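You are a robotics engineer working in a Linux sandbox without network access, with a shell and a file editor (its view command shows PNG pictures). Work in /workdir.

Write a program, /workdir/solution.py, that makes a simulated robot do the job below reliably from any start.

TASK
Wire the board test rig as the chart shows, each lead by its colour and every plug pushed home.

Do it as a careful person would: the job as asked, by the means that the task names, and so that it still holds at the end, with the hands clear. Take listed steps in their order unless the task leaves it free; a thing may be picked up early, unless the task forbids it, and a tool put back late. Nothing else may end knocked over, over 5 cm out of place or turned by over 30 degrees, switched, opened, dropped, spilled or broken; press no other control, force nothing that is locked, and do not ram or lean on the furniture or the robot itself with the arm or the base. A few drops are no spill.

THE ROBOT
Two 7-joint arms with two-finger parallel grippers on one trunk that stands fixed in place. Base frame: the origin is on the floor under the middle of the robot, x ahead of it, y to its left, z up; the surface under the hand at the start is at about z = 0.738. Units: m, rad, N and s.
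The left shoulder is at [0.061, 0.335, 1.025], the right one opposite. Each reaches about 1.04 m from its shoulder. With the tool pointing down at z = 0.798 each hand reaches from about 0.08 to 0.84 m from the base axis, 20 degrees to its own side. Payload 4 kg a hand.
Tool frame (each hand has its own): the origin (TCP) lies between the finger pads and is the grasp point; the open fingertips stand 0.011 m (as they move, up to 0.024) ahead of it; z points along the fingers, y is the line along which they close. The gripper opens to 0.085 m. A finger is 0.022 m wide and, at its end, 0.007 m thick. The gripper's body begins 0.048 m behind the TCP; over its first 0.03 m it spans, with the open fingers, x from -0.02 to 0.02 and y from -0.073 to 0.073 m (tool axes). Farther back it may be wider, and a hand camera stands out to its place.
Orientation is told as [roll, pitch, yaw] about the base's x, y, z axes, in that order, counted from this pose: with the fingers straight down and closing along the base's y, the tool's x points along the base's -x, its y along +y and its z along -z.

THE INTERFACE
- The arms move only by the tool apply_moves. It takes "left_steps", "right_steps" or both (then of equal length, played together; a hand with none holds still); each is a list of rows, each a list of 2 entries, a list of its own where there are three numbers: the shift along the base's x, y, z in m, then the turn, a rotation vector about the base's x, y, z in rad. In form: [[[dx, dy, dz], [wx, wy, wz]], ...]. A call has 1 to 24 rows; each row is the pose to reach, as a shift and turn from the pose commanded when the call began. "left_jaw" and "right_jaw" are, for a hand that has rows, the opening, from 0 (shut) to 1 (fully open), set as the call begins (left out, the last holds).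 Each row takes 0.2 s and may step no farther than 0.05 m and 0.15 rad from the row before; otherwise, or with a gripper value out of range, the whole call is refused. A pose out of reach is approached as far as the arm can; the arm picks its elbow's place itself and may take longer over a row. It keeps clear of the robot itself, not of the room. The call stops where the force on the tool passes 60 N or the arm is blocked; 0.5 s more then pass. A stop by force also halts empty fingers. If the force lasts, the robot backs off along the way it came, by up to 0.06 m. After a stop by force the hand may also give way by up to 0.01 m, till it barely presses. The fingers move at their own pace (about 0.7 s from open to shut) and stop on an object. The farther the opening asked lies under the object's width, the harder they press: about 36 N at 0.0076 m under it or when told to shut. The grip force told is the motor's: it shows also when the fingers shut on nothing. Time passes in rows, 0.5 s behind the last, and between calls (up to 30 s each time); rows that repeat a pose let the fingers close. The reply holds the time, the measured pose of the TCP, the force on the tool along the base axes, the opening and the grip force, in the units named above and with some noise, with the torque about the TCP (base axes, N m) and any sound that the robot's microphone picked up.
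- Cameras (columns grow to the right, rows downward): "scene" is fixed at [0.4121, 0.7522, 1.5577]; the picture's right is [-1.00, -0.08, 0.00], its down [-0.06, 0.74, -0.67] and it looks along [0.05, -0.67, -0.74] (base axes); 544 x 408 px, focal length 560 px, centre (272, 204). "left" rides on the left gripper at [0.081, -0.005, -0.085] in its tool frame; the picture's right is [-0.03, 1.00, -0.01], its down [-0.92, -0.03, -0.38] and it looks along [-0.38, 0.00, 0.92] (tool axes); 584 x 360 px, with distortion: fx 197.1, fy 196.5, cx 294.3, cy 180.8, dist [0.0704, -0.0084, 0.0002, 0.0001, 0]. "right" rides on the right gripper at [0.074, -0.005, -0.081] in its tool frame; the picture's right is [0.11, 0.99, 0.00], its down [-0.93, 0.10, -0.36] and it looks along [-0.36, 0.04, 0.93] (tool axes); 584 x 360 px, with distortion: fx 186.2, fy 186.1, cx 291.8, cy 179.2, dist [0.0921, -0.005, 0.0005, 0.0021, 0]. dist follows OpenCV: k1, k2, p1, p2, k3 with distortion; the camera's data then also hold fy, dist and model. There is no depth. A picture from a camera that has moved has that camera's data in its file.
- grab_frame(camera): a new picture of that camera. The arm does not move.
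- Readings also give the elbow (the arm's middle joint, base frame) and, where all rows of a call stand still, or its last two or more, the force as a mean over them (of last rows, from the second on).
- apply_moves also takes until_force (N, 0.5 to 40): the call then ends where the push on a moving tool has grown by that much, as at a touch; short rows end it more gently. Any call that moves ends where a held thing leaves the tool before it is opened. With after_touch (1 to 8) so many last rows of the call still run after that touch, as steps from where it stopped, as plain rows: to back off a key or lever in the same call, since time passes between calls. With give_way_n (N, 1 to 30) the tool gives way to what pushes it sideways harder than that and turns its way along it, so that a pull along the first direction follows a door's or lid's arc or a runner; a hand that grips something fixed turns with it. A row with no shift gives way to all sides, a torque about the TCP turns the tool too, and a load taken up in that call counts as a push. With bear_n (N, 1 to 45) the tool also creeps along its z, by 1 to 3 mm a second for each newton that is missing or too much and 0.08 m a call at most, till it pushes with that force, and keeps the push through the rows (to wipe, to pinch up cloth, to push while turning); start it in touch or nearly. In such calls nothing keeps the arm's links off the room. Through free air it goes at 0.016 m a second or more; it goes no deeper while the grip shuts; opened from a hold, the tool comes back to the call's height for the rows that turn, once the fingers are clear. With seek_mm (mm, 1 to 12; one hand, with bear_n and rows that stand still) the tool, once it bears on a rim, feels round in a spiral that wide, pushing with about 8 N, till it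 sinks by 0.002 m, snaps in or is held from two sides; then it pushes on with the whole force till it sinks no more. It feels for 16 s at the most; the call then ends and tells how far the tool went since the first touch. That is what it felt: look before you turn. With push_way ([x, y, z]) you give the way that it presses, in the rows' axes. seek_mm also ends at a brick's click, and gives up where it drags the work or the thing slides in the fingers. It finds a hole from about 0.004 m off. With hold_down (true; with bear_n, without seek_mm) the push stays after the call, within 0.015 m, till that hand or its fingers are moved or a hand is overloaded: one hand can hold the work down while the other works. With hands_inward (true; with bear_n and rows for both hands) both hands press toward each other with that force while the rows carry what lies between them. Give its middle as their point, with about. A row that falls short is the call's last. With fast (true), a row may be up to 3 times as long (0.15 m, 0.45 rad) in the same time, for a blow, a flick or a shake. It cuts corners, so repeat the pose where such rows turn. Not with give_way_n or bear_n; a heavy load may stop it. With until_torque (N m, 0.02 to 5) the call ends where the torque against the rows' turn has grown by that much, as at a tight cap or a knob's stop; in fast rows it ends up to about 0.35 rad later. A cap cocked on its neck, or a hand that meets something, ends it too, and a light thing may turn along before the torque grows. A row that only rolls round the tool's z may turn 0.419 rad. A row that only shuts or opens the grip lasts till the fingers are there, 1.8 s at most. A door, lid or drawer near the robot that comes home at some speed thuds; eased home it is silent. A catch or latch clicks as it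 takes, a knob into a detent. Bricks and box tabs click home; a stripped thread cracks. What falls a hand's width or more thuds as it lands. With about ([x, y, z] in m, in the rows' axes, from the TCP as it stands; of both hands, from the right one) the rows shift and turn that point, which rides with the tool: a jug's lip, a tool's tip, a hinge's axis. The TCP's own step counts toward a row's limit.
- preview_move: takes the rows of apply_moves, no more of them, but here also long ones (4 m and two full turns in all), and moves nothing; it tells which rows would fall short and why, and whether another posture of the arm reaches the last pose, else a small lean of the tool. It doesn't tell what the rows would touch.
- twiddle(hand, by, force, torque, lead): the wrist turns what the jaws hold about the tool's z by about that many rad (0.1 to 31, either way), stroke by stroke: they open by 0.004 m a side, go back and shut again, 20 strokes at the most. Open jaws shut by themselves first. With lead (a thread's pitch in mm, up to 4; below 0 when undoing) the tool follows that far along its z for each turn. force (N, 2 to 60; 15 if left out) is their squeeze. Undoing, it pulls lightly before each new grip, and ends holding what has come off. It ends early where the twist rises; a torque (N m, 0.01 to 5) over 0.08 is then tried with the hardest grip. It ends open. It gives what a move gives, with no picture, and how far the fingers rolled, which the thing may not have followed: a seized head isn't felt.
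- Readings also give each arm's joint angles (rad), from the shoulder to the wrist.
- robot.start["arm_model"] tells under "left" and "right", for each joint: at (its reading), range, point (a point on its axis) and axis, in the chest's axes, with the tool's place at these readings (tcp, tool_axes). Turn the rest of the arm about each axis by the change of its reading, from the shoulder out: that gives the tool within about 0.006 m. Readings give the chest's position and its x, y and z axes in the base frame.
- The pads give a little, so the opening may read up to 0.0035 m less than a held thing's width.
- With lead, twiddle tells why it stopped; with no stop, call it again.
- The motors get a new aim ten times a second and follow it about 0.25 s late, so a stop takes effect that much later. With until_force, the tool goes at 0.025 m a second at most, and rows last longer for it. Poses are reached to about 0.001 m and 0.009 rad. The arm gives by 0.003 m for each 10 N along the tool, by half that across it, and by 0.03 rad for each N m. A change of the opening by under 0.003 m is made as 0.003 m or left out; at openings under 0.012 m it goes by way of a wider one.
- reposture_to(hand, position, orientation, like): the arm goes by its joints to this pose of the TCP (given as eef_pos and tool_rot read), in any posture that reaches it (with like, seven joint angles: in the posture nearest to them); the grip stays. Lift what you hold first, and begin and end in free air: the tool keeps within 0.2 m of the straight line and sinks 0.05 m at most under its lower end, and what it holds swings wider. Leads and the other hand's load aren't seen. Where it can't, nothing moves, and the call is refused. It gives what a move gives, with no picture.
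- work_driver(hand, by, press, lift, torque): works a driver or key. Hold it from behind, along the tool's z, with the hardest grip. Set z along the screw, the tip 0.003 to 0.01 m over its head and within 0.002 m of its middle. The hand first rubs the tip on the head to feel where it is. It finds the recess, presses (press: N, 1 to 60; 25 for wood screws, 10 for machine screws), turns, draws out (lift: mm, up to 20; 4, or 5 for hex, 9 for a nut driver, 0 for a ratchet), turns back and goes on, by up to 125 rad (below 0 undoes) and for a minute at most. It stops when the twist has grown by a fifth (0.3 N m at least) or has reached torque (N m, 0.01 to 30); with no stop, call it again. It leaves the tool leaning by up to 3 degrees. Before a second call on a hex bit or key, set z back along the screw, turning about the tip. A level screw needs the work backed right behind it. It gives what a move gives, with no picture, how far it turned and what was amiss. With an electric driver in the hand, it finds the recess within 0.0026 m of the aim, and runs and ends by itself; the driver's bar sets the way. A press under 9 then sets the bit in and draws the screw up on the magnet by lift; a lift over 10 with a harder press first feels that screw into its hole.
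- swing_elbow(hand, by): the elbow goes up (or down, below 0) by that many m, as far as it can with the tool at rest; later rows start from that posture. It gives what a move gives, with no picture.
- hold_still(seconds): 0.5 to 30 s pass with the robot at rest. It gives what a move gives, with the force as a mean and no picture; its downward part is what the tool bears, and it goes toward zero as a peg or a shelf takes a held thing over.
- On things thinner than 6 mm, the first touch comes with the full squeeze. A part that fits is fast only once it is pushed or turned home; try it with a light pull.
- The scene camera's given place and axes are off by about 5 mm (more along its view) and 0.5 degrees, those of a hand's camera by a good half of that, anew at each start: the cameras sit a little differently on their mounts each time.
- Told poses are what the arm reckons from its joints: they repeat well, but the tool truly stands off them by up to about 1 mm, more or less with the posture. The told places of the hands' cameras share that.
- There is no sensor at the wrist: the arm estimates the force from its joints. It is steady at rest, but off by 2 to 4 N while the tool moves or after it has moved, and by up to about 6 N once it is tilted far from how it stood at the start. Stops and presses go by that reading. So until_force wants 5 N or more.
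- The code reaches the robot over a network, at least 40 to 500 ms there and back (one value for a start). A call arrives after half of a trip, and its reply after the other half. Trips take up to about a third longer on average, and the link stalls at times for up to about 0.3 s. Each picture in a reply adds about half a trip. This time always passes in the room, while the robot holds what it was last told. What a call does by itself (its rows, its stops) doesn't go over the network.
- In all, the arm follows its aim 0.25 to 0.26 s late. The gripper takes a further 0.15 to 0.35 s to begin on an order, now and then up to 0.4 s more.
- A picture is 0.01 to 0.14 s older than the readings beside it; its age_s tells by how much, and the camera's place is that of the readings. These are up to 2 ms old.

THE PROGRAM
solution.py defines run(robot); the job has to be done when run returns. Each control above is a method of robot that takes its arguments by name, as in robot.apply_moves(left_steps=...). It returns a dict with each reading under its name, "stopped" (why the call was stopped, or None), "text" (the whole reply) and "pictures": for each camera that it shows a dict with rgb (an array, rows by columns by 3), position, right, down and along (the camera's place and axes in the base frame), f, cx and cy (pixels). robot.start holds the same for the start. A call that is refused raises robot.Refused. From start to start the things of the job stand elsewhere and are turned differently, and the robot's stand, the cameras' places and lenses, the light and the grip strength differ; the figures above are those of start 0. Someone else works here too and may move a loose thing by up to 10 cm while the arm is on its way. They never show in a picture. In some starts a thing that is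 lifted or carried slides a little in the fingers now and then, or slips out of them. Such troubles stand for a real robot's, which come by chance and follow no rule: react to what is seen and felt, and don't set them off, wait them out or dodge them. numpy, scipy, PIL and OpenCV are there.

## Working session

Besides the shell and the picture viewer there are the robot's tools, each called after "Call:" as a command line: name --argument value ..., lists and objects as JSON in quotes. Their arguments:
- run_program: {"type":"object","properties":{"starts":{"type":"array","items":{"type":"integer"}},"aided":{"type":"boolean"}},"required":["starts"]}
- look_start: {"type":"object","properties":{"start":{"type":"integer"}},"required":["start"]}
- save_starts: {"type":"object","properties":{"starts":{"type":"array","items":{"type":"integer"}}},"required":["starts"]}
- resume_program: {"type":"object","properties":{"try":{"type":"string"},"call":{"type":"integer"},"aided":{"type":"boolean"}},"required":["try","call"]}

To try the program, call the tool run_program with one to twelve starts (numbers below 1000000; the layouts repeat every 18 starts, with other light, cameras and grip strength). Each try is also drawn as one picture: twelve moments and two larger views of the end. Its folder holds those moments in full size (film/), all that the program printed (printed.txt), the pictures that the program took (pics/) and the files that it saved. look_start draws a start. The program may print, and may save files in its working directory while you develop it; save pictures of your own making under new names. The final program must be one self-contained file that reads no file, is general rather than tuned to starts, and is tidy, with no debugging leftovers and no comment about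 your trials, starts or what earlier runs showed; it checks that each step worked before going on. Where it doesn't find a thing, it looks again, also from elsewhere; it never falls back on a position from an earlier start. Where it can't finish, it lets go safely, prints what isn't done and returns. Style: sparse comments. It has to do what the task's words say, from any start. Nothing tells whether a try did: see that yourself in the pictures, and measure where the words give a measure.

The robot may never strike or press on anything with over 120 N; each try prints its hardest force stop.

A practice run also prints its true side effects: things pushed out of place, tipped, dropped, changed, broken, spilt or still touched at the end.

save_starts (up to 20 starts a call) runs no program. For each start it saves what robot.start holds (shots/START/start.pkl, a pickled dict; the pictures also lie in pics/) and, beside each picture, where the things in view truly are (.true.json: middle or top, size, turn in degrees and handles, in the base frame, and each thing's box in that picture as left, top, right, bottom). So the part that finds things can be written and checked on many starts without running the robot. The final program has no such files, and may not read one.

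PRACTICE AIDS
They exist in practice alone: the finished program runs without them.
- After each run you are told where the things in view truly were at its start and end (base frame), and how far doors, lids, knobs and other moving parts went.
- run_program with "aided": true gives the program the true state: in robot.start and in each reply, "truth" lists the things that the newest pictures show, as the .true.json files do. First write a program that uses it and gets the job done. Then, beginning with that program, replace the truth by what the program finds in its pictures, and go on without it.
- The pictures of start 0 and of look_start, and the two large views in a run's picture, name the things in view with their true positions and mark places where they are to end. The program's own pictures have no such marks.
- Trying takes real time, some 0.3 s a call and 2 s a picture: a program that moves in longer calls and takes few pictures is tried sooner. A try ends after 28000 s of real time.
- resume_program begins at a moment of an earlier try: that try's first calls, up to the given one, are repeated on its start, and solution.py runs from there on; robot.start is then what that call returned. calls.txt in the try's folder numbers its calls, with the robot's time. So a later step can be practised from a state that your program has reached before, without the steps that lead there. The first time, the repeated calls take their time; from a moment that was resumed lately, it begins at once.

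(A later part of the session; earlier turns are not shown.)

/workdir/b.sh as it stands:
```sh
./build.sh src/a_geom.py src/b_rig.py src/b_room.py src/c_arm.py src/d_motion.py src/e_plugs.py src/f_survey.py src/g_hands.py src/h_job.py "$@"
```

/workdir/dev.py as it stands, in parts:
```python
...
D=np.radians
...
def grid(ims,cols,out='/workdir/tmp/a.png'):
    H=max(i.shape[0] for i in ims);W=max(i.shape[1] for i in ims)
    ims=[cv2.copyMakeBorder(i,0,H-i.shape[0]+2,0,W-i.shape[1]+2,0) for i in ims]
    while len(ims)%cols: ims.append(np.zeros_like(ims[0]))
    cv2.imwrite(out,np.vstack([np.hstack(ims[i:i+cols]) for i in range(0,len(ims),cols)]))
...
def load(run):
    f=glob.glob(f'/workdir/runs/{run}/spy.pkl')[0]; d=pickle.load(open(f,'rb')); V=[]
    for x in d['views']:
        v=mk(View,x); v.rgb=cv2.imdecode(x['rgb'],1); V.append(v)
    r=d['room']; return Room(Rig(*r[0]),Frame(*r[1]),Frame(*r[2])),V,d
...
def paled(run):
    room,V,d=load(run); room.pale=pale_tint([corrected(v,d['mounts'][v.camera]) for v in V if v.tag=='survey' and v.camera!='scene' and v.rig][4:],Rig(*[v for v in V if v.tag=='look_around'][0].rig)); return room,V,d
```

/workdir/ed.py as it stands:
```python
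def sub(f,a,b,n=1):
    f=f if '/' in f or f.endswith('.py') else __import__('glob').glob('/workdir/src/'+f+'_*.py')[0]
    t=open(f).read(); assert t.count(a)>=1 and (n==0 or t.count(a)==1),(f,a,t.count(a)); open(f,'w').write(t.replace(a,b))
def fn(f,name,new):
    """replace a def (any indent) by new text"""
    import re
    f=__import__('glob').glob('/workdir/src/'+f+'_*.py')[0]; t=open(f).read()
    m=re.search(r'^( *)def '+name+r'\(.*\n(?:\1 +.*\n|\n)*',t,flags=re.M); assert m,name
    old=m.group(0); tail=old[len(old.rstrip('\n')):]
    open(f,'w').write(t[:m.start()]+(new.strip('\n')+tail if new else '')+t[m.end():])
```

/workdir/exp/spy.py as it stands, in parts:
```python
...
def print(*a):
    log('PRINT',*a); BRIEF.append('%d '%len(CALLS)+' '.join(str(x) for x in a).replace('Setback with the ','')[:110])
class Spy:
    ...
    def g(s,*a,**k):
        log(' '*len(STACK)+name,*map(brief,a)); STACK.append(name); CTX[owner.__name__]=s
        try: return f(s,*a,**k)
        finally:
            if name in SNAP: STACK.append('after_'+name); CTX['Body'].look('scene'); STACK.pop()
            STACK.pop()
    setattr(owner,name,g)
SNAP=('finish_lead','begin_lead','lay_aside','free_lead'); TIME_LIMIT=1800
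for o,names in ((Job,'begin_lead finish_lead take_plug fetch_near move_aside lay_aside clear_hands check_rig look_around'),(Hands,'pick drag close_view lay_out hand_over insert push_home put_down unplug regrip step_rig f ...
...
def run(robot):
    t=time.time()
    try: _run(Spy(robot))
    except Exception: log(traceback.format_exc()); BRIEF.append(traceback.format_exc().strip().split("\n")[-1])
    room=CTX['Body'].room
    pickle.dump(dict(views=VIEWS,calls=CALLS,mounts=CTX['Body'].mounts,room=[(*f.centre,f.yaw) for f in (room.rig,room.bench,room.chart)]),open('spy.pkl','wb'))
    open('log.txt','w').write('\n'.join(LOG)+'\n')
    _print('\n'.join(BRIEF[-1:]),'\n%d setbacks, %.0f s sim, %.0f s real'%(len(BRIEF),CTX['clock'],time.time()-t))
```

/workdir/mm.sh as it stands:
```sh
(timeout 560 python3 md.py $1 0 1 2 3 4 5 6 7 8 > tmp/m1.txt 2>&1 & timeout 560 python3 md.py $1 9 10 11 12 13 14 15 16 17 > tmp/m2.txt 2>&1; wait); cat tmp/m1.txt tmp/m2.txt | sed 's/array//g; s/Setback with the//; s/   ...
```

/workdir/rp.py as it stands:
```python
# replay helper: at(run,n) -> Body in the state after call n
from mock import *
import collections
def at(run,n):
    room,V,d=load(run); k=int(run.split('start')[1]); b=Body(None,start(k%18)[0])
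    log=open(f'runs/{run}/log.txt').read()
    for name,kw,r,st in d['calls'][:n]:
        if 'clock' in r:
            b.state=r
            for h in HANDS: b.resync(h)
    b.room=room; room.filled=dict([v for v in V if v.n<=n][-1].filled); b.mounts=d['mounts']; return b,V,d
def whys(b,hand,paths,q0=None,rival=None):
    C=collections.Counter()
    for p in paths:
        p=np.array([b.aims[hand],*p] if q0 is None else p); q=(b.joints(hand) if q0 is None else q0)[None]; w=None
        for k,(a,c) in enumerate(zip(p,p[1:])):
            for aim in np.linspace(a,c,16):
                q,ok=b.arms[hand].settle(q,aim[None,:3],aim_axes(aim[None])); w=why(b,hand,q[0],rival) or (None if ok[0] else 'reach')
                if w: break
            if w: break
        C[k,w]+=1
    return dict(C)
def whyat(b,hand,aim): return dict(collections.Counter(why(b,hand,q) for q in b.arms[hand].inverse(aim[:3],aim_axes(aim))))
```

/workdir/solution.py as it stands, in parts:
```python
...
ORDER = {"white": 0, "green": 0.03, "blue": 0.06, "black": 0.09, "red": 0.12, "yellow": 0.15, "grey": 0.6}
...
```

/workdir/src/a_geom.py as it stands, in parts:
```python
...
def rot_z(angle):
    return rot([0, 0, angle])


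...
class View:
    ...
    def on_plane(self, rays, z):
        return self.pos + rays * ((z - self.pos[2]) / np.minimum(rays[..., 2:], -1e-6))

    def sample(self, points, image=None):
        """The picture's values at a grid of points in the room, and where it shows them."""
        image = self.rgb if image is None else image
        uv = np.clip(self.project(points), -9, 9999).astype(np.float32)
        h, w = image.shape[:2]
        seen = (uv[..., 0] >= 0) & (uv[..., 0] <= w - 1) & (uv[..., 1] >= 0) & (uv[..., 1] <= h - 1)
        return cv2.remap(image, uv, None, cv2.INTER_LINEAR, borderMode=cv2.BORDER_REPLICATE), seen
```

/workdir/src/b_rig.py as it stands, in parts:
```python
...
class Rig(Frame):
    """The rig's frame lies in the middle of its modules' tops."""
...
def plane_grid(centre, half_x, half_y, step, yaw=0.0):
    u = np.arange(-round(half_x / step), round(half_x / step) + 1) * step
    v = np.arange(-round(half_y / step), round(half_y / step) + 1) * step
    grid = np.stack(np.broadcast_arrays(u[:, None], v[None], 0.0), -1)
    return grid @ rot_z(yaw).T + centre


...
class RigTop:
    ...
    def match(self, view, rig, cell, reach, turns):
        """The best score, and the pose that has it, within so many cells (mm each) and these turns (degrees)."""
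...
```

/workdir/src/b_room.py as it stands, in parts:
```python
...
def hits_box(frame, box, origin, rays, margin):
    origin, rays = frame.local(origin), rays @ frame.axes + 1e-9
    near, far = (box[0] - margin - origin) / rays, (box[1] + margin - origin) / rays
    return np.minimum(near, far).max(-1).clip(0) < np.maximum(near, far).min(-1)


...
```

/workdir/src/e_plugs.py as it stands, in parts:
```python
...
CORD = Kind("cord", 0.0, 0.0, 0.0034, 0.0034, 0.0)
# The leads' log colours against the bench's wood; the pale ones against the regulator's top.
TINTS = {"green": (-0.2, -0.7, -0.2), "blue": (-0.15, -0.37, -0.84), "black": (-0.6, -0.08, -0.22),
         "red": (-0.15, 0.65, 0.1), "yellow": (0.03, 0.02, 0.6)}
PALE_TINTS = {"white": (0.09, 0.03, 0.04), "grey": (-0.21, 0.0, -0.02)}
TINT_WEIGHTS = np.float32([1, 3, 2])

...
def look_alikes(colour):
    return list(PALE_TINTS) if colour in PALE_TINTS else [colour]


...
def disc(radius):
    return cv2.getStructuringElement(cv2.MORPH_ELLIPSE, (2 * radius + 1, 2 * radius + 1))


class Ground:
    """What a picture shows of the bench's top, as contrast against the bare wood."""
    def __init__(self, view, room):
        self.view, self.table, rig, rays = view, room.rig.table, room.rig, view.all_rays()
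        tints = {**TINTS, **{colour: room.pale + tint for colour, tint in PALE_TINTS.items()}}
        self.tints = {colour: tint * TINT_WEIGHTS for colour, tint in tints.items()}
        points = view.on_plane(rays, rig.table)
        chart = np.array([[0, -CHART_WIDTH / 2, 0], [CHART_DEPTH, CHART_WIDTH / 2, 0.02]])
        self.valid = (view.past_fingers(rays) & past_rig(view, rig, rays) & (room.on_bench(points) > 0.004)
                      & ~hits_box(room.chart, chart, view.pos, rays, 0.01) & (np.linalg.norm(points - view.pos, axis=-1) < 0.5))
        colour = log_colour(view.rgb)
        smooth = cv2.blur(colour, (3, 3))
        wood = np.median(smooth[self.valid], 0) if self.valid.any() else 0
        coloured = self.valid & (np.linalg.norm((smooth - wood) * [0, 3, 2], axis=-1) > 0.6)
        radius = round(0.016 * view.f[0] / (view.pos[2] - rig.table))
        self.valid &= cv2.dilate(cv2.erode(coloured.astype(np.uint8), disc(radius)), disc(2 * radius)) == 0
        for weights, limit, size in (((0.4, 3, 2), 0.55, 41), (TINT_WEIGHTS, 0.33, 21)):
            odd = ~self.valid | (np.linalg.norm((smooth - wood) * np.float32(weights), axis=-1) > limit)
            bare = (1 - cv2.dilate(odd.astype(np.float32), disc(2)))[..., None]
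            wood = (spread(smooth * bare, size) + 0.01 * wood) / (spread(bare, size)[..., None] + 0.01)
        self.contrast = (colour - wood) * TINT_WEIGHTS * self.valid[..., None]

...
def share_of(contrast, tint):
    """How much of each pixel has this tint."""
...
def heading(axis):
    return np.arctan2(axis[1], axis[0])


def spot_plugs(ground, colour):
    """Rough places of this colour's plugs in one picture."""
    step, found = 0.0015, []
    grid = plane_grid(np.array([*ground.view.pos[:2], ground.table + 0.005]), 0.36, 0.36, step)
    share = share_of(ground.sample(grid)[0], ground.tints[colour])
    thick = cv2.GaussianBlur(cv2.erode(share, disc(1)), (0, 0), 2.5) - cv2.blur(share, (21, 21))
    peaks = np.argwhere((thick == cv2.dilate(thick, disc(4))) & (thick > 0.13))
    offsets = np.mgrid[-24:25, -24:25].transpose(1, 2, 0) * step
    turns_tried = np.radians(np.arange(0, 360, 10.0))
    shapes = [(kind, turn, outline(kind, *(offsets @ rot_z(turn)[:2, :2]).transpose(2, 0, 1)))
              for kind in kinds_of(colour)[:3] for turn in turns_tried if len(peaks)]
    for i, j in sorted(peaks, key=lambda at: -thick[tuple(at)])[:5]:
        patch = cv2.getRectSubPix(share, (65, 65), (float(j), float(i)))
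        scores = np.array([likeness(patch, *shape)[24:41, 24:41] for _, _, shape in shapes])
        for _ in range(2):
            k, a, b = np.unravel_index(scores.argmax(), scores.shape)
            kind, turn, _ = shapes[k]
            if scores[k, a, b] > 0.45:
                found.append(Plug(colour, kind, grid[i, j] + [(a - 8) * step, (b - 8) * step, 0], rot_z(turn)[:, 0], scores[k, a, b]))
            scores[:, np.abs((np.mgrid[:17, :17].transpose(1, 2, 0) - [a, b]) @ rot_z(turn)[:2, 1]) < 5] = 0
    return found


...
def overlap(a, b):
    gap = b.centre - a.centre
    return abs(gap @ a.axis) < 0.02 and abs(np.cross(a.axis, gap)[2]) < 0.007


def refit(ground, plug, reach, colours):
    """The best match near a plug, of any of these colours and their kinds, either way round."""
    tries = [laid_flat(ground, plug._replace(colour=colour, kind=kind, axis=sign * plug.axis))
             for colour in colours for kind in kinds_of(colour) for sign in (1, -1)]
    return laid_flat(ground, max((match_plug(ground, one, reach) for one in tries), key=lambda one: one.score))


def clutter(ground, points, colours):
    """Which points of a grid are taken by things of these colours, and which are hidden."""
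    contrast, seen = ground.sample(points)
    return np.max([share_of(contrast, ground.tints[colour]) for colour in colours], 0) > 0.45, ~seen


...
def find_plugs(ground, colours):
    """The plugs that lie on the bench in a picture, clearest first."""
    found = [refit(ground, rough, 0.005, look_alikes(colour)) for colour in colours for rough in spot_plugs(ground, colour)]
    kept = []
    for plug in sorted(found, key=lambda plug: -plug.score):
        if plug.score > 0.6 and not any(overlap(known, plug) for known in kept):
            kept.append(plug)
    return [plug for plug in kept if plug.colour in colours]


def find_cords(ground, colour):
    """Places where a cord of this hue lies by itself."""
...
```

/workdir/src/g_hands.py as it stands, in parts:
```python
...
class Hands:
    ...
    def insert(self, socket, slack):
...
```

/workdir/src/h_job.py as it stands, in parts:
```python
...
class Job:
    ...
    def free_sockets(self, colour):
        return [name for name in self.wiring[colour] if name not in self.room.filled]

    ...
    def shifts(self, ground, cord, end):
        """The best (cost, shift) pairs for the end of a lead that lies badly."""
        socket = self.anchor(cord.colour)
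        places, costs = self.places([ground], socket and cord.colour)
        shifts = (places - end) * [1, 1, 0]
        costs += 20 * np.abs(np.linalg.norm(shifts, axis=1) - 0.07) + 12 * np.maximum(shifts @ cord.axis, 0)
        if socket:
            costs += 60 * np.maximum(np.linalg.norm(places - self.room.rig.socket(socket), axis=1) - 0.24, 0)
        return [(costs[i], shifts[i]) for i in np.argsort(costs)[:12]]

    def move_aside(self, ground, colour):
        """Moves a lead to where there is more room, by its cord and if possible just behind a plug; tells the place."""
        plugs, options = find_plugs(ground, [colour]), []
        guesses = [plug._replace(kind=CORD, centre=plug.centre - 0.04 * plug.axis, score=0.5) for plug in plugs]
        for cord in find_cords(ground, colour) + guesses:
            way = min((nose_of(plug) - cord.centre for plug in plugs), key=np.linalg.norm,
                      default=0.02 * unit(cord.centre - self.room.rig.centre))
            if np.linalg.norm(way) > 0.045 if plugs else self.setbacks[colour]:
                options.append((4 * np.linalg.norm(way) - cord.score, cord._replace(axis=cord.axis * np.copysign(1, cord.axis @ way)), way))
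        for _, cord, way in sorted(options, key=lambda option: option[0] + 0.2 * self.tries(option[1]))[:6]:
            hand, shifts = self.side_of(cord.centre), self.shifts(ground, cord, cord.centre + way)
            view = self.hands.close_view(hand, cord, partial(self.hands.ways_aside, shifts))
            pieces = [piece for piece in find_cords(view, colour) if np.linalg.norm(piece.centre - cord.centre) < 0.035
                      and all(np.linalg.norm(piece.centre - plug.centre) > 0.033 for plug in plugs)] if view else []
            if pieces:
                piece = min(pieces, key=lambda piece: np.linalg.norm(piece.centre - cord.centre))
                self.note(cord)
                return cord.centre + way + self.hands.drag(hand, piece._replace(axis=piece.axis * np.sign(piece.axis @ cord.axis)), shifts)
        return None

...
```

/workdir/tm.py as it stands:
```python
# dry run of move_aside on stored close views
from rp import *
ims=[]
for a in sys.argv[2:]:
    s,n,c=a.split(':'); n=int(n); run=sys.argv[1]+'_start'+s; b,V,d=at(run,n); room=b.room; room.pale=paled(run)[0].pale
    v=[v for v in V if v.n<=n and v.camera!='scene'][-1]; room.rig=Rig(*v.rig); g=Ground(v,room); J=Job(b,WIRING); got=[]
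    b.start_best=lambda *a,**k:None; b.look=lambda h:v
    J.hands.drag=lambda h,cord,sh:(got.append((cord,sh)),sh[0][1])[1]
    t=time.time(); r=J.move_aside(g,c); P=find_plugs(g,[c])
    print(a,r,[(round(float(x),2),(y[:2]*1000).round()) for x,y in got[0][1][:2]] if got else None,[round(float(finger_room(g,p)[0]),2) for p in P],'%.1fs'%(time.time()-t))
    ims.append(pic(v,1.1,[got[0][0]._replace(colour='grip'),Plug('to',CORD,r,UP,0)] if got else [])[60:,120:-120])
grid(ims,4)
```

View /workdir/tmp/a.png

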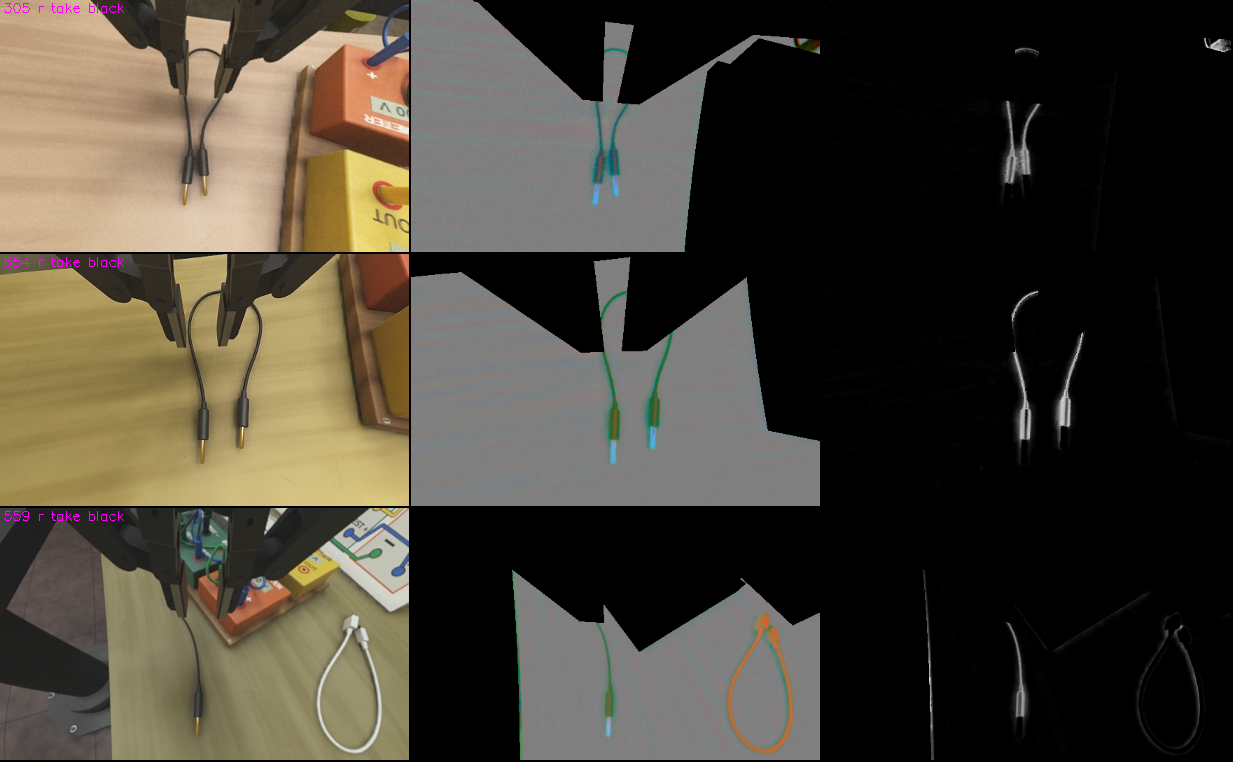

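```bash
cd /workdir && cat > tg.py <<'E'
from rp import *
import re
S=collections.defaultdict(list)
for f in sorted(glob.glob('runs/03[17]_start*/spy.pkl')+glob.glob('runs/02[678]_start*/spy.pkl')):
    run=f.split('/')[1]
    try: room,V,d=paled(run)
    except Exception as e: continue
    log=open(f'runs/{run}/log.txt').read().split('\n')
    for i,l in enumerate(log):
        m=re.match(r'(\d+) \d+s\s+pick (\w+) (\w+)/([a-z]+)(\d+) \[(.*?)\] hd(-?\d+) s([\d.]+)',l)
        if not m or m[4]=='cord': continue
        n=int(m[1])
        for v in [v for v in V if v.n<=n and v.camera==m[2]][-2:]:
            room.rig=Rig(*v.rig); g=Ground(v,room)
            c=np.array(m[6].split(),float); ax=rot_z(D(int(m[7]))); a,b=np.mgrid[-8:9,-2:3]*0.001
            x,seen=g.sample(c+a[...,None]*ax[:,0]+b[...,None]*ax[:,1])
            if seen.all(): S[m[3]].append((*np.median(x,(0,1))/TINT_WEIGHTS,*room.pale))
pickle.dump(dict(S),open('tmp/tints.pkl','wb'))
E
python3 tg.py; cat > tmp/t.py <<'E'
import sys; sys.path.insert(0,'/workdir')
from dev import *
S=pickle.load(open('tmp/tints.pkl','rb')); W=TINT_WEIGHTS
def pen(t,u):
    t=t*W;u=u*W; n=lambda x:np.linalg.norm(x,axis=-1); p=0.6*np.arccos((t*u).sum(1)/n(t)/n(u))**2+0.35*np.log(n(t)/n(u))**2; return '%.3f/%.2f'%(p.mean(),np.percentile(p,97))
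print(np.array(S['grey'])[:,3:].mean(0),np.array(S['grey'])[:,3:].std(0))
for c,x in S.items():
    x=np.array(x); t,p=x[:,:3],x[:,3:]
    print(c,len(x),'now',pen(t,TINTS[c]+0*p if c in TINTS else p+PALE_TINTS[c]),*['| k%.1f %s %s'%(k,np.median(t-k*p,0).round(2),pen(t,np.median(t-k*p,0)+k*p)) for k in (0.4,0.7,1)])
E
python3 tmp/t.py
```

```text
[ 0.3536 -0.1098 -0.3169] [0.1083 0.0443 0.0638]
white 72 now 0.024/0.07 | k0.4 [ 0.34 -0.04 -0.1 ] 0.018/0.05 | k0.7 [ 0.24 -0.01 -0.01] 0.012/0.03 | k1.0 [0.15 0.02 0.07] 0.014/0.04
grey 106 now 0.016/0.05 | k0.4 [ 0.03 -0.07 -0.18] 0.018/0.06 | k0.7 [-0.07 -0.04 -0.09] 0.011/0.05 | k1.0 [-0.18 -0.01  0.  ] 0.011/0.04
blue 72 now 0.011/0.03 | k0.4 [-0.25 -0.33 -0.7 ] 0.007/0.02 | k0.7 [-0.35 -0.29 -0.6 ] 0.005/0.02 | k1.0 [-0.45 -0.25 -0.5 ] 0.005/0.02
yellow 98 now 0.032/0.09 | k0.4 [-0.06  0.08  0.73] 0.024/0.07 | k0.7 [-0.16  0.11  0.84] 0.021/0.07 | k1.0 [-0.25  0.14  0.93] 0.022/0.07
red 68 now 0.014/0.05 | k0.4 [-0.34  0.69  0.26] 0.010/0.03 | k0.7 [-0.45  0.72  0.37] 0.010/0.03 | k1.0 [-0.55  0.75  0.47] 0.012/0.04
black 58 now 0.052/0.13 | k0.4 [-0.65 -0.05 -0.12] 0.018/0.06 | k0.7 [-0.74 -0.02 -0.03] 0.012/0.04 | k1.0 [-0.84  0.02  0.05] 0.014/0.06
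green 68 now 0.011/0.02 | k0.4 [-0.32 -0.61 -0.02] 0.007/0.02 | k0.7 [-0.43 -0.58  0.07] 0.006/0.02 | k1.0 [-0.51 -0.55  0.17] 0.006/0.02
```

```bash
cd /workdir && grep -n "def pale_tint" -A14 src/b_r*.py | cut -d- -f3- && cat > tmp/e.py <<'E'
from ed import *
t=open('src/e_plugs.py').read(); a=t.index("# The leads' log colours"); b=t.index('TINT_WEIGHTS =')
t=t[:a]+'''# The leads' log colours against the bench's wood, less the part that goes with the colour of the regulator's pale top.
TINTS = {"white": (0.23, -0.01, -0.01), "grey": (-0.08, -0.04, -0.09), "black": (-0.74, -0.02, -0.03), "red": (-0.45, 0.72, 0.37),
         "yellow": (-0.16, 0.11, 0.84), "green": (-0.43, -0.58, 0.07), "blue": (-0.35, -0.29, -0.6)}
'''+t[b:]; open('src/e_plugs.py','w').write(t)
sub('e','return list(PALE_TINTS) if colour in PALE_TINTS else [colour]','return ["white", "grey"] if colour in ("white", "grey") else [colour]')
sub('e','''        tints = {**TINTS, **{colour: room.pale + tint for colour, tint in PALE_TINTS.items()}}
        self.tints = {colour: tint * TINT_WEIGHTS for colour, tint in tints.items()}
''','''        self.tints = {colour: (0.7 * room.pale + tint) * TINT_WEIGHTS for colour, tint in TINTS.items()}
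''')
sub('e','(np.linalg.norm(points - view.pos, axis=-1) < 0.5))','(np.linalg.norm(points - view.pos, axis=-1) < min(0.5, 2.2 * height)))')
sub('e','''        points = view.on_plane(rays, rig.table)
''','''        points, height = view.on_plane(rays, rig.table), view.pos[2] - rig.table
''')
sub('e','view.f[0] / (view.pos[2] - rig.table))','view.f[0] / height)')
sub('e','''~hits_box(room.chart, chart, view.pos, rays, 0.01) & (np''','''~hits_box(room.chart, chart, view.pos, rays, 0.01)
                      & (np''')
sub('e','key=lambda at: -thick[tuple(at)])[:5]','key=lambda at: -thick[tuple(at)])[:7]')
sub('h','''        if socket:
            costs += 60''','''        costs += 6 * clutter(ground, cord.centre + np.linspace(0.15, 1, 30)[:, None, None] * shifts, ORDER)[0].mean(0)
        if socket:
            costs += 60''')
sub('exp/spy.py',"mounts=CTX['Body'].mounts,","mounts=CTX['Body'].mounts,pale=room.pale,")
E
PYTHONPATH=. python3 tmp/e.py; python3 tm.py 037 66:320:white 65:342:grey 68:305:black; bash mm.sh 1
```

```text
src/b_room.py:31:def pale_tint(views, rig):
    """The log colour of the regulator's top against the wood."""
    top, tints = plane_grid(rig.world([0.059, -0.006, 0]), 0.035, 0.06, 0.004), []
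    for view in views:
        (rgb, seen), wood = view.sample(top), wood_colour(view, rig)
        seen &= view.past_fingers(top - view.pos)
        if seen.mean() > 0.5 and wood is not None:
            tints.append(log_colour(np.percentile(rgb[seen], 70, axis=0)) - wood)
    if not tints:
        raise Trouble("the bench doesn't show beside the rig")
    return np.median(tints, 0)


def find_bench(views, rig):
    """The frame at the bench's near right corner, from the edges of its top."""
66:320:white [ 0.6103 -0.3432  0.7477] [(1.48, array([ 68., -92.])), (1.74, array([ 70., -72.]))] [0.21] 4.4s
65:342:grey [0.6234 0.3454 0.7376] [(0.95, array([ 75., -31.])), (1.11, array([ 73., -51.]))] [0.39, 0.07] 5.6s
68:305:black None None [] 1.3s
0 957s r10; 1 1007s r20; 2 967s r9; 3 957s r11; 4 992s r13; 5 984s r11; nopick red [0.3 0.35 0.74] 139 {None: 55} [((0, 'j3'), 80), ((1, 'j3'), 72)] [ 0.51 -0.24 0.97 1.61 0.09 0. ]
6 992s r14; 7 1029s r24; nopick black [ 0.61 -0.34 0.74] 10 {'room19': 16, None: 39} [((1, 'room5'), 104)] [0.67 0.15 0.97 4.52 0.09 0. ]
8 977s r15; 9 985s r19; nopick black [ 0.57 -0.13 0.74] 16 {'room19': 18, None: 35} [((1, 'room5'), 96)] [0.51 0.36 0.97 4.83 0.09 0. ]
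10 972s r8; 11 999s r15; 12 985s r11; 13 980s r10; 14 987s r15; 15 958s r7; 16 971s r15; 17 1014s r16; 
```

```bash
cd /workdir && sed -i 's/costs += 6 \* clutter(ground, cord.centre/costs += 30 * clutter(ground, cord.centre/' src/h_job.py && cat > tg.py <<'E'
from rp import *
ims=[]
for run,n,c in (('037_start68',305,'black'),('037_start66',320,'white')):
    room,V,d=paled(run); v=[v for v in V if v.n<=n and v.camera!='scene'][-1]; room.rig=Rig(*v.rig); g=Ground(v,room)
    G=plane_grid(np.array([*v.pos[:2],g.table+0.005]),0.36,0.36,0.0015); share=share_of(g.sample(G)[0],g.tints[c]); thick=cv2.GaussianBlur(cv2.erode(share,disc(1)),(0,0),2.5)-cv2.blur(share,(21,21))
    print(thick.max(),g.tints[c],[(p.centre[:2].round(3),round(float(p.score),2),round(float(refit(g,p,0.005,[c]).score),2)) for p in spot_plugs(g,c)])
    ims+=[cv2.resize(np.uint8(np.dstack([x[210:270,210:270].clip(0,1.5)]*3)*160),None,fx=4,fy=4,interpolation=0) for x in (share,4*thick)]
grid(ims,4)
E
python3 tg.py
```

```text
0.1294927 [-0.5662 -0.3211 -0.3532] []
0.17173585 [ 0.4449 -0.3419 -0.3048] [(array([ 0.537, -0.26 ]), 0.75, 0.79), (array([ 0.543, -0.277]), 0.61, 0.55)]
```

View /workdir/tmp/a.png

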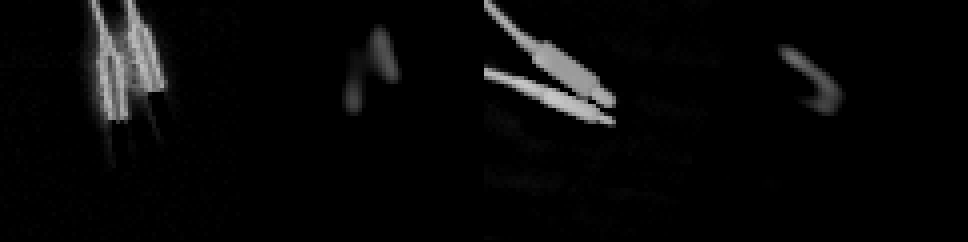

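```bash
cd /workdir && sed -i 's/(thick > 0.13))/(thick > 0.06))/' src/e_plugs.py && python3 tm.py 037 66:320:white 65:342:grey 68:305:black && sed -i 's/TIME_LIMIT=1800/TIME_LIMIT=2200/' exp/spy.py && bash b.sh exp/spy.py && python3 -c "import solution" && cat ev.py
```

```text
66:320:white [ 0.5706 -0.3383  0.7477] [(1.97, array([ 28., -87.])), (2.28, array([ 68., -92.]))] [0.21] 7.4s
65:342:grey [0.4664 0.382  0.7376] [(1.29, array([-82.,   5.])), (1.4, array([-84., -14.]))] [0.39, 0.07] 6.5s
68:305:black None None [0.33, 0.24, 0.05] 3.1s
# ev.py runglob : compact event list
import sys,glob,re
SH=[("laid out anew","RELAY"),("ran round a foot","foot"),("heard coming out","POPPED"),("Not done","NOTDONE"),("doesn't hold it","badhold"),("came down on","landed"),("second plug doesn't","NO2"),("isn't where it seemed","refit"),("finds no clear way on","noway"),("held thing left","DROP"),("no arm can get","noarm"),("didn't go into","NOSEAT"),("no plug lies","NO1"),("no place to pass","nopass")]
for r in sorted(glob.glob('runs/'+sys.argv[1]+'/log.txt')):
    out=[];last=''
    for l in open(r):
        m=re.match(r'(\d+) \d+s +(\S+)(.*)',l)
        if not m: continue
        n,w,rest=m.groups()
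        if w=='PRINT':
            s=[b for a,b in SH if a in rest]; c=re.search(r'the (\w+) lead',rest)
            e='%s/%s@%s'%(c.group(1)[:3]+c.group(1)[-1] if c else '',s[0] if s else rest[-70:],last)
        elif w.startswith('['):
            e=' '.join(k for k in ('snap','pop','thud') if re.search('heard:.*'+k,rest))
            if e=='snap': e='+'+sock if len(sys.argv)>2 else ''
            for a,b in (('leant','LEANT'),('blocked','BLOCKED'),('out of reach','reach')):
                if a in rest: e+=b+'@'+w[2:-2]
            if 'leave_plug' in w and 'stopped' in rest: e+='caught'
            if not e: continue
        elif w=='rig':
            if 'MOVED' not in rest and 'None' not in rest: continue
            e='rig'+rest.split('{')[0].replace('MOVED','').strip()
        elif w=='Traceback': e='TRACEBACK'
        else:
            last=w
            if w=='insert': sock=rest.split('[')[0].strip().replace(' ','')
            if w not in('unplug','take_cord','free_lead','step_rig'): continue
            e=w
        if out and out[-1][1]==e: out[-1][2]+=1
        else: out.append([n,e,1])
    print(r[5:-8]+':',' '.join('%s:%s%s'%(n,e,'*%d'%k if k>1 else '') for n,e,k in out),'\n')
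```

```bash
cd /workdir && sed -i "s/'unplug','take_cord'/'unplug','drag'/; s/\"no plug lies\"/\"no plug \"/" ev.py && cat > tg.py <<'E'
from rp import *
room,V,d=paled('037_start68'); v=[v for v in V if v.n<=305 and v.camera!='scene'][-1]; room.rig=Rig(*v.rig); g=Ground(v,room)
for f in (find_plugs(g,['black']),find_cords(g,'black')): print([(p.centre[:2].round(3),round(np.degrees(heading(p.axis))),round(float(p.score),2)) for p in f])
E
python3 tg.py
```

```text
[(array([ 0.623, -0.157]), 16, 0.85), (array([ 0.632, -0.168]), 11, 0.78), (array([ 0.574, -0.188]), -157, 0.67)]
[(array([ 0.57 , -0.161]), 165, 0.82), (array([ 0.576, -0.186]), 23, 0.83)]
```

```bash
cd /workdir && cat > tmp/e.py <<'E'
from ed import *
sub('e','''        if plug.score > 0.6 and not any(overlap(known, plug) for known in kept):
''','''        wanted = sum(known.colour == plug.colour for known in kept) < 2
        if wanted and plug.score > 0.63 and not any(overlap(known, plug) for known in kept):
''')
sub('h','plugs, options = find_plugs(ground, [colour]), []','plugs, options = find_plugs(ground, [colour])[:len(self.free_sockets(colour))], []')
E
PYTHONPATH=. python3 tmp/e.py; python3 tm.py 037 68:305:black;  bash b.sh exp/spy.py
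```

```text
68:305:black [ 0.6354 -0.2356  0.7411] [(0.88, array([  0., -83.])), (1.0, array([ 20., -79.]))] [0.33, 0.24] 4.7s
```

Call:
run_program --starts '[83,84,72,73,74,77,81,85]'

```text
start 83: the program ran to its end; ended at 1315 s after 510 calls; force stops 0; side effects: none; picture: runs/038_start83/film.png
truly, at the start (base frame, m): grey test lead middle [0.508, 0.271, 0.735]; grey barrel plug middle [0.532, 0.367, 0.737], turned -11.0 degrees; grey barrel plug middle [0.544, 0.372, 0.737], turned 169.0 degrees; red test lead middle [0.367, 0.253, 0.735]; red banana plug middle [0.361, 0.347, 0.737], turned -154.0 degrees; red banana plug middle [0.402, 0.339, 0.737], turned -69.0 degrees; yellow test lead middle [0.463, 0.286, 0.735]; yellow banana plug middle [0.434, 0.393, 0.737], turned 5.0 degrees; yellow banana plug middle [0.474, 0.396, 0.737], turned -176.0 degrees; black test lead middle [0.369, -0.231, 0.735]; black banana plug middle [0.482, -0.246, 0.737], turned -114.0 degrees; black banana plug middle [0.454, -0.288, 0.737], turned 83.0 degrees; blue test lead middle [0.329, -0.322, 0.734]; blue banana plug middle [0.427, -0.313, 0.737], turned -97.0 degrees; blue banana plug middle [0.445, -0.354, 0.737], turned 79.0 degrees; green test lead middle [0.347, -0.33, 0.738]
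truly, at the end (base frame, m): grey test lead middle [0.479, 0.111, 0.823]; grey barrel plug middle [0.538, 0.151, 0.79], turned -106.0 degrees; grey barrel plug middle [0.504, 0.074, 0.79], turned -149.0 degrees; red test lead middle [0.512, -0.015, 0.796]; red banana plug middle [0.455, -0.062, 0.787], turned -14.0 degrees; red banana plug middle [0.489, 0.033, 0.787], turned 25.0 degrees; yellow test lead middle [0.45, -0.03, 0.811]; yellow banana plug middle [0.441, -0.102, 0.787], turned 1.0 degrees; yellow banana plug middle [0.399, 0.018, 0.787], turned 93.0 degrees; black test lead middle [0.481, 0.055, 0.806]; black banana plug middle [0.414, 0.06, 0.787], turned 106.0 degrees; black banana plug middle [0.475, -0.009, 0.787], turned -74.0 degrees; blue test lead middle [0.326, -0.002, 0.804]; blue banana plug middle [0.36, 0.032, 0.787], turned -137.0 degrees; blue banana plug middle [0.326, -0.061, 0.787], turned 159.0 degrees; green test lead middle [0.37, -0.003, 0.805]
 
0 setbacks, 1315 s sim, 2831 s real

start 84: the program ran to its end; ended at 1495 s after 524 calls; force stops 0; side effects: none; picture: runs/038_start84/film.png
truly, at the start (base frame, m): grey test lead middle [0.578, 0.288, 0.744]; grey barrel plug middle [0.556, 0.357, 0.744], turned 18.0 degrees; grey barrel plug middle [0.504, 0.382, 0.744], turned 41.0 degrees; red test lead middle [0.324, 0.252, 0.742]; red banana plug middle [0.353, 0.371, 0.744], turned -11.0 degrees; red banana plug middle [0.366, 0.332, 0.744], turned 165.0 degrees; yellow test lead middle [0.438, 0.325, 0.742]; yellow banana plug middle [0.416, 0.449, 0.744], turned 27.0 degrees; yellow banana plug middle [0.445, 0.4, 0.744], turned -158.0 degrees; black test lead middle [0.365, -0.26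, 0.742]; black banana plug middle [0.476, -0.276, 0.744], turned -102.0 degrees; black banana plug middle [0.459, -0.298, 0.744], turned 82.0 degrees; blue test lead middle [0.244, -0.374, 0.744]; blue banana plug middle [0.363, -0.367, 0.744], turned 116.0 degrees; blue banana plug middle [0.308, -0.373, 0.744], turned 139.0 degrees; green test lead middle [0.366, -0.494, 0.742]
truly, at the end (base frame, m): grey test lead middle [0.508, 0.081, 0.812]; grey barrel plug middle [0.524, 0.03, 0.798], turned 172.0 degrees; grey barrel plug middle [0.555, 0.108, 0.798], turned -114.0 degrees; red test lead middle [0.524, -0.094, 0.805]; red banana plug middle [0.48, -0.108, 0.794], turned -43.0 degrees; red banana plug middle [0.51, -0.012, 0.794], turned 121.0 degrees; yellow test lead middle [0.43, -0.068, 0.813]; yellow banana plug middle [0.467, -0.148, 0.794], turned 113.0 degrees; yellow banana plug middle [0.421, -0.03, 0.794], turned 103.0 degrees; black test lead middle [0.425, -0.05, 0.822]; black banana plug middle [0.497, -0.054, 0.794], turned 113.0 degrees; black banana plug middle [0.434, 0.012, 0.794], turned 137.0 degrees; blue test lead middle [0.373, -0.037, 0.809]; blue banana plug middle [0.351, -0.111, 0.794], turned -109.0 degrees; blue banana plug middle [0.381, -0.017, 0.794], turned 33.0 degrees; green test lead middle [0.397, -0.052, 0.838]
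365 white lead: the plug didn't go into JIG USB. 
1 setbacks, 1494 s sim, 3397 s real

start 72: the program ran to its end; ended at 1159 s after 478 calls; force stops 0; side effects: none; picture: runs/038_start72/film.png
truly, at the start (base frame, m): grey test lead middle [0.74, 0.143, 0.74]; grey barrel plug middle [0.714, 0.243, 0.743], turned 8.0 degrees; grey barrel plug middle [0.756, 0.246, 0.743], turned -24.0 degrees; red test lead middle [0.442, 0.235, 0.74]; red banana plug middle [0.465, 0.342, 0.743], turned -21.0 degrees; red banana plug middle [0.503, 0.327, 0.743], turned 159.0 degrees; yellow test lead middle [0.542, 0.289, 0.74]; yellow banana plug middle [0.638, 0.359, 0.743], turned 102.0 degrees; yellow banana plug middle [0.631, 0.317, 0.742], turned -90.0 degrees; black test lead middle [0.407, -0.288, 0.74]; black banana plug middle [0.517, -0.289, 0.743], turned -104.0 degrees; black banana plug middle [0.506, -0.328, 0.743], turned 76.0 degrees; blue test lead middle [0.412, -0.465, 0.744]; blue banana plug middle [0.486, -0.409, 0.743], turned -60.0 degrees; blue banana plug middle [0.541, -0.472, 0.743], turned 140.0 degrees; green test lead middle [0.319, -0.481, 0.74]
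truly, at the end (base frame, m): grey test lead middle [0.549, 0.093, 0.815]; grey barrel plug middle [0.577, 0.037, 0.796], turned 145.0 degrees; grey barrel plug middle [0.59, 0.12, 0.796], turned -124.0 degrees; red test lead middle [0.572, -0.059, 0.824]; red banana plug middle [0.573, -0.007, 0.792], turned 17.0 degrees; red banana plug middle [0.563, -0.108, 0.792], turned -19.0 degrees; yellow test lead middle [0.545, -0.085, 0.805]; yellow banana plug middle [0.559, -0.15, 0.792], turned -48.0 degrees; yellow banana plug middle [0.489, -0.044, 0.792], turned 115.0 degrees; black test lead middle [0.487, -0.004, 0.816]; black banana plug middle [0.493, 0.0, 0.792], turned 72.0 degrees; black banana plug middle [0.569, -0.051, 0.792], turned 95.0 degrees; blue test lead middle [0.408, -0.059, 0.804]; blue banana plug middle [0.438, -0.138, 0.792], turned -165.0 degrees; blue banana plug middle [0.447, -0.04, 0.792], turned -27.0 degrees; green test lead middle [0.424, -0.022, 0.816]
 
0 setbacks, 1158 s sim, 2595 s real

start 73: the program ran to its end; ended at 1521 s after 598 calls; force stops 0; side effects: none; picture: runs/038_start73/film.png
truly, at the start (base frame, m): grey test lead middle [0.552, 0.323, 0.745]; grey barrel plug middle [0.528, 0.422, 0.747], turned -18.0 degrees; grey barrel plug middle [0.628, 0.419, 0.747], turned -56.0 degrees; red test lead middle [0.394, 0.324, 0.746]; red banana plug middle [0.392, 0.423, 0.747], turned -6.0 degrees; red banana plug middle [0.373, 0.427, 0.747], turned -1.0 degrees; yellow test lead middle [0.458, 0.338, 0.745]; yellow banana plug middle [0.468, 0.423, 0.747], turned -28.0 degrees; yellow banana plug middle [0.493, 0.455, 0.747], turned 159.0 degrees; black test lead middle [0.404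, -0.205, 0.745]; black banana plug middle [0.515, -0.198, 0.747], turned -100.0 degrees; black banana plug middle [0.507, -0.237, 0.747], turned 80.0 degrees; blue test lead middle [0.356, -0.273, 0.745]; blue banana plug middle [0.463, -0.263, 0.747], turned -102.0 degrees; blue banana plug middle [0.456, -0.338, 0.747], turned 60.0 degrees; green test lead middle [0.32, -0.462, 0.745]
truly, at the end (base frame, m): grey test lead middle [0.517, 0.149, 0.831]; grey barrel plug middle [0.55, 0.101, 0.801], turned 80.0 degrees; grey barrel plug middle [0.567, 0.184, 0.8], turned -83.0 degrees; red test lead middle [0.569, 0.003, 0.824]; red banana plug middle [0.545, 0.057, 0.797], turned -141.0 degrees; red banana plug middle [0.533, -0.043, 0.797], turned 5.0 degrees; yellow test lead middle [0.492, -0.033, 0.834]; yellow banana plug middle [0.461, 0.024, 0.797], turned 45.0 degrees; yellow banana plug middle [0.528, -0.084, 0.797], turned -41.0 degrees; black test lead middle [0.469, 0.008, 0.817]; black banana plug middle [0.466, 0.067, 0.797], turned 137.0 degrees; black banana plug middle [0.54, 0.014, 0.797], turned 162.0 degrees; blue test lead middle [0.433, -0.036, 0.818]; blue banana plug middle [0.407, -0.069, 0.797], turned 135.0 degrees; blue banana plug middle [0.419, 0.029, 0.797], turned 25.0 degrees; green test lead middle [0.428, -0.02, 0.83]
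302 white lead: its second plug had to be laid out anew. 
2 setbacks, 1521 s sim, 3396 s real

start 74: the program ran to its end; ended at 1483 s after 550 calls; force stops 0; side effects: none; picture: runs/038_start74/film.png
truly, at the start (base frame, m): grey test lead middle [0.595, 0.185, 0.744]; grey barrel plug middle [0.584, 0.291, 0.747], turned -90.0 degrees; grey barrel plug middle [0.624, 0.288, 0.747], turned -108.0 degrees; red test lead middle [0.357, 0.243, 0.745]; red banana plug middle [0.332, 0.346, 0.747], turned -142.0 degrees; red banana plug middle [0.368, 0.35, 0.747], turned 178.0 degrees; yellow test lead middle [0.49, 0.341, 0.745]; yellow banana plug middle [0.473, 0.476, 0.747], turned 1.0 degrees; yellow banana plug middle [0.531, 0.41, 0.747], turned -171.0 degrees; black test lead middle [0.5, -0.273, 0.746]; black banana plug middle [0.602, -0.236, 0.747], turned 100.0 degrees; black banana plug middle [0.61, -0.277, 0.747], turned 100.0 degrees; blue test lead middle [0.394, -0.346, 0.743]; blue banana plug middle [0.476, -0.278, 0.747], turned 85.0 degrees; blue banana plug middle [0.503, -0.341, 0.747], turned 115.0 degrees; green test lead middle [0.525, -0.498, 0.745]
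truly, at the end (base frame, m): grey test lead middle [0.62, 0.107, 0.812]; grey barrel plug middle [0.634, 0.176, 0.801], turned -63.0 degrees; grey barrel plug middle [0.629, 0.092, 0.801], turned 175.0 degrees; red test lead middle [0.66, 0.019, 0.82]; red banana plug middle [0.63, -0.053, 0.797], turned 7.0 degrees; red banana plug middle [0.629, 0.048, 0.797], turned 178.0 degrees; yellow test lead middle [0.55, -0.06, 0.823]; yellow banana plug middle [0.549, 0.004, 0.797], turned 80.0 degrees; yellow banana plug middle [0.63, -0.095, 0.797], turned -46.0 degrees; black test lead middle [0.543, 0.003, 0.841]; black banana plug middle [0.549, 0.048, 0.797], turned -32.0 degrees; black banana plug middle [0.629, 0.004, 0.797], turned 121.0 degrees; blue test lead middle [0.525, -0.058, 0.837]; blue banana plug middle [0.507, 0.004, 0.797], turned -100.0 degrees; blue banana plug middle [0.508, -0.095, 0.797], turned 75.0 degrees; green test lead middle [0.465, -0.003, 0.815]
123 white lead: the left hand doesn't hold it as it should. 
2 setbacks, 1483 s sim, 3264 s real

start 77: the program ran to its end; ended at 1713 s after 650 calls; force stops 1, the hardest at 60 N; side effects: none; picture: runs/038_start77/film.png
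truly, at the start (base frame, m): grey test lead middle [0.432, 0.35, 0.742]; grey barrel plug middle [0.413, 0.421, 0.743], turned -153.0 degrees; grey barrel plug middle [0.536, 0.435, 0.743], turned 128.0 degrees; red test lead middle [0.353, 0.286, 0.741]; red banana plug middle [0.312, 0.385, 0.743], turned 3.0 degrees; red banana plug middle [0.335, 0.39, 0.743], turned -163.0 degrees; yellow test lead middle [0.434, 0.246, 0.741]; yellow banana plug middle [0.377, 0.339, 0.747], turned -173.0 degrees; yellow banana plug middle [0.41, 0.354, 0.744], turned -96.0 degrees; black test lead middle [0.451, -0.221, 0.741]; black banana plug middle [0.554, -0.181, 0.743], turned -97.0 degrees; black banana plug middle [0.558, -0.221, 0.743], turned 97.0 degrees; blue test lead middle [0.512, -0.214, 0.741]; blue banana plug middle [0.619, -0.237, 0.743], turned -114.0 degrees; blue banana plug middle [0.602, -0.274, 0.743], turned 67.0 degrees; green test lead middle [0.383, -0.365, 0.741]
truly, at the end (base frame, m): grey test lead middle [0.562, 0.161, 0.816]; grey barrel plug middle [0.546, 0.105, 0.796], turned -162.0 degrees; grey barrel plug middle [0.54, 0.189, 0.796], turned -104.0 degrees; red test lead middle [0.6, 0.011, 0.806]; red banana plug middle [0.567, -0.038, 0.793], turned 9.0 degrees; red banana plug middle [0.552, 0.062, 0.793], turned 134.0 degrees; yellow test lead middle [0.506, -0.027, 0.824]; yellow banana plug middle [0.479, 0.007, 0.793], turned -26.0 degrees; yellow banana plug middle [0.573, -0.08, 0.793], turned 40.0 degrees; black test lead middle [0.498, -0.004, 0.813]; black banana plug middle [0.473, 0.05, 0.793], turned 164.0 degrees; black banana plug middle [0.558, 0.018, 0.793], turned 168.0 degrees; blue test lead middle [0.464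, -0.056, 0.805]; blue banana plug middle [0.438, 0.001, 0.793], turned -78.0 degrees; blue banana plug middle [0.452, -0.097, 0.793], turned 143.0 degrees; green test lead middle [0.437, 0.001, 0.826]
426 white lead: the right arm finds no clear way on. 
5 setbacks, 1713 s sim, 3795 s real

start 81: the program ran to its end; ended at 1972 s after 751 calls; force stops 0; side effects: none; picture: runs/038_start81/film.png
truly, at the start (base frame, m): grey test lead middle [0.679, 0.065, 0.738]; grey barrel plug middle [0.632, 0.163, 0.74], turned 28.0 degrees; grey barrel plug middle [0.695, 0.17, 0.74], turned 177.0 degrees; red test lead middle [0.449, 0.2, 0.738]; red banana plug middle [0.48, 0.273, 0.74], turned 157.0 degrees; red banana plug middle [0.444, 0.312, 0.74], turned -31.0 degrees; yellow test lead middle [0.531, 0.217, 0.738]; yellow banana plug middle [0.552, 0.336, 0.74], turned -40.0 degrees; yellow banana plug middle [0.595, 0.288, 0.74], turned -45.0 degrees; black test lead middle [0.381, -0.313, 0.739]; black banana plug middle [0.49, -0.32, 0.74], turned -103.0 degrees; black banana plug middle [0.481, -0.359, 0.74], turned 114.0 degrees; blue test lead middle [0.283, -0.336, 0.739]; blue banana plug middle [0.384, -0.367, 0.74], turned 110.0 degrees; blue banana plug middle [0.334, -0.453, 0.74], turned 40.0 degrees; green test lead middle [0.376, -0.362, 0.739]
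truly, at the end (base frame, m): grey test lead middle [0.735, 0.144, 0.755]; grey barrel plug middle [0.666, 0.248, 0.74], turned 11.0 degrees; grey barrel plug middle [0.764, 0.027, 0.741], turned 54.0 degrees; red test lead middle [0.604, -0.119, 0.804]; red banana plug middle [0.544, -0.135, 0.79], turned -16.0 degrees; red banana plug middle [0.602, -0.052, 0.79], turned 97.0 degrees; yellow test lead middle [0.499, -0.097, 0.81]; yellow banana plug middle [0.512, -0.042, 0.79], turned 124.0 degrees; yellow banana plug middle [0.519, -0.169, 0.79], turned -10.0 degrees; black test lead middle [0.519, -0.069, 0.828]; black banana plug middle [0.537, -0.006, 0.79], turned 134.0 degrees; black banana plug middle [0.577, -0.088, 0.79], turned 116.0 degrees; blue test lead middle [0.487, -0.062, 0.806]; blue banana plug middle [0.42, -0.098, 0.79], turned -88.0 degrees; blue banana plug middle [0.477, -0.018, 0.79], turned 11.0 degrees; green test lead middle [0.505, -0.003, 0.809]
751 Not done: the grey lead isn't in DC OUT and DC IN. 
9 setbacks, 1972 s sim, 4926 s real

start 85: the program ran to its end; ended at 1316 s after 477 calls; force stops 0; side effects: none; picture: runs/038_start85/film.png
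truly, at the start (base frame, m): grey test lead middle [0.502, 0.438, 0.748]; grey barrel plug middle [0.524, 0.529, 0.75], turned -59.0 degrees; grey barrel plug middle [0.605, 0.504, 0.75], turned 129.0 degrees; red test lead middle [0.344, 0.365, 0.748]; red banana plug middle [0.348, 0.484, 0.75], turned -1.0 degrees; red banana plug middle [0.401, 0.452, 0.75], turned 154.0 degrees; yellow test lead middle [0.485, 0.302, 0.748]; yellow banana plug middle [0.401, 0.369, 0.75], turned -123.0 degrees; yellow banana plug middle [0.428, 0.389, 0.75], turned 34.0 degrees; black test lead middle [0.431, -0.129, 0.748]; black banana plug middle [0.54, -0.15, 0.75], turned -118.0 degrees; black banana plug middle [0.519, -0.177, 0.75], turned 86.0 degrees; blue test lead middle [0.411, -0.24, 0.748]; blue banana plug middle [0.476, -0.217, 0.75], turned -96.0 degrees; blue banana plug middle [0.54, -0.229, 0.75], turned 78.0 degrees; green test lead middle [0.436, -0.348, 0.748]
truly, at the end (base frame, m): grey test lead middle [0.535, 0.16, 0.819]; grey barrel plug middle [0.561, 0.147, 0.804], turned 169.0 degrees; grey barrel plug middle [0.563, 0.232, 0.804], turned -57.0 degrees; red test lead middle [0.609, 0.059, 0.814]; red banana plug middle [0.563, 0.103, 0.8], turned 38.0 degrees; red banana plug middle [0.569, 0.003, 0.8], turned 14.0 degrees; yellow test lead middle [0.545, 0.034, 0.829]; yellow banana plug middle [0.571, -0.039, 0.8], turned 39.0 degrees; yellow banana plug middle [0.486, 0.055, 0.8], turned 160.0 degrees; black test lead middle [0.506, 0.034, 0.837]; black banana plug middle [0.566, 0.06, 0.8], turned 136.0 degrees; black banana plug middle [0.484, 0.099, 0.8], turned 124.0 degrees; blue test lead middle [0.485, 0.039, 0.851]; blue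 banana plug middle [0.449, -0.046, 0.8], turned -42.0 degrees; blue banana plug middle [0.444, 0.053, 0.8], turned -64.0 degrees; green test lead middle [0.413, 0.046, 0.821]
101 blue lead: the right hand doesn't hold it as it should. 
1 setbacks, 1316 s sim, 2774 s real
```

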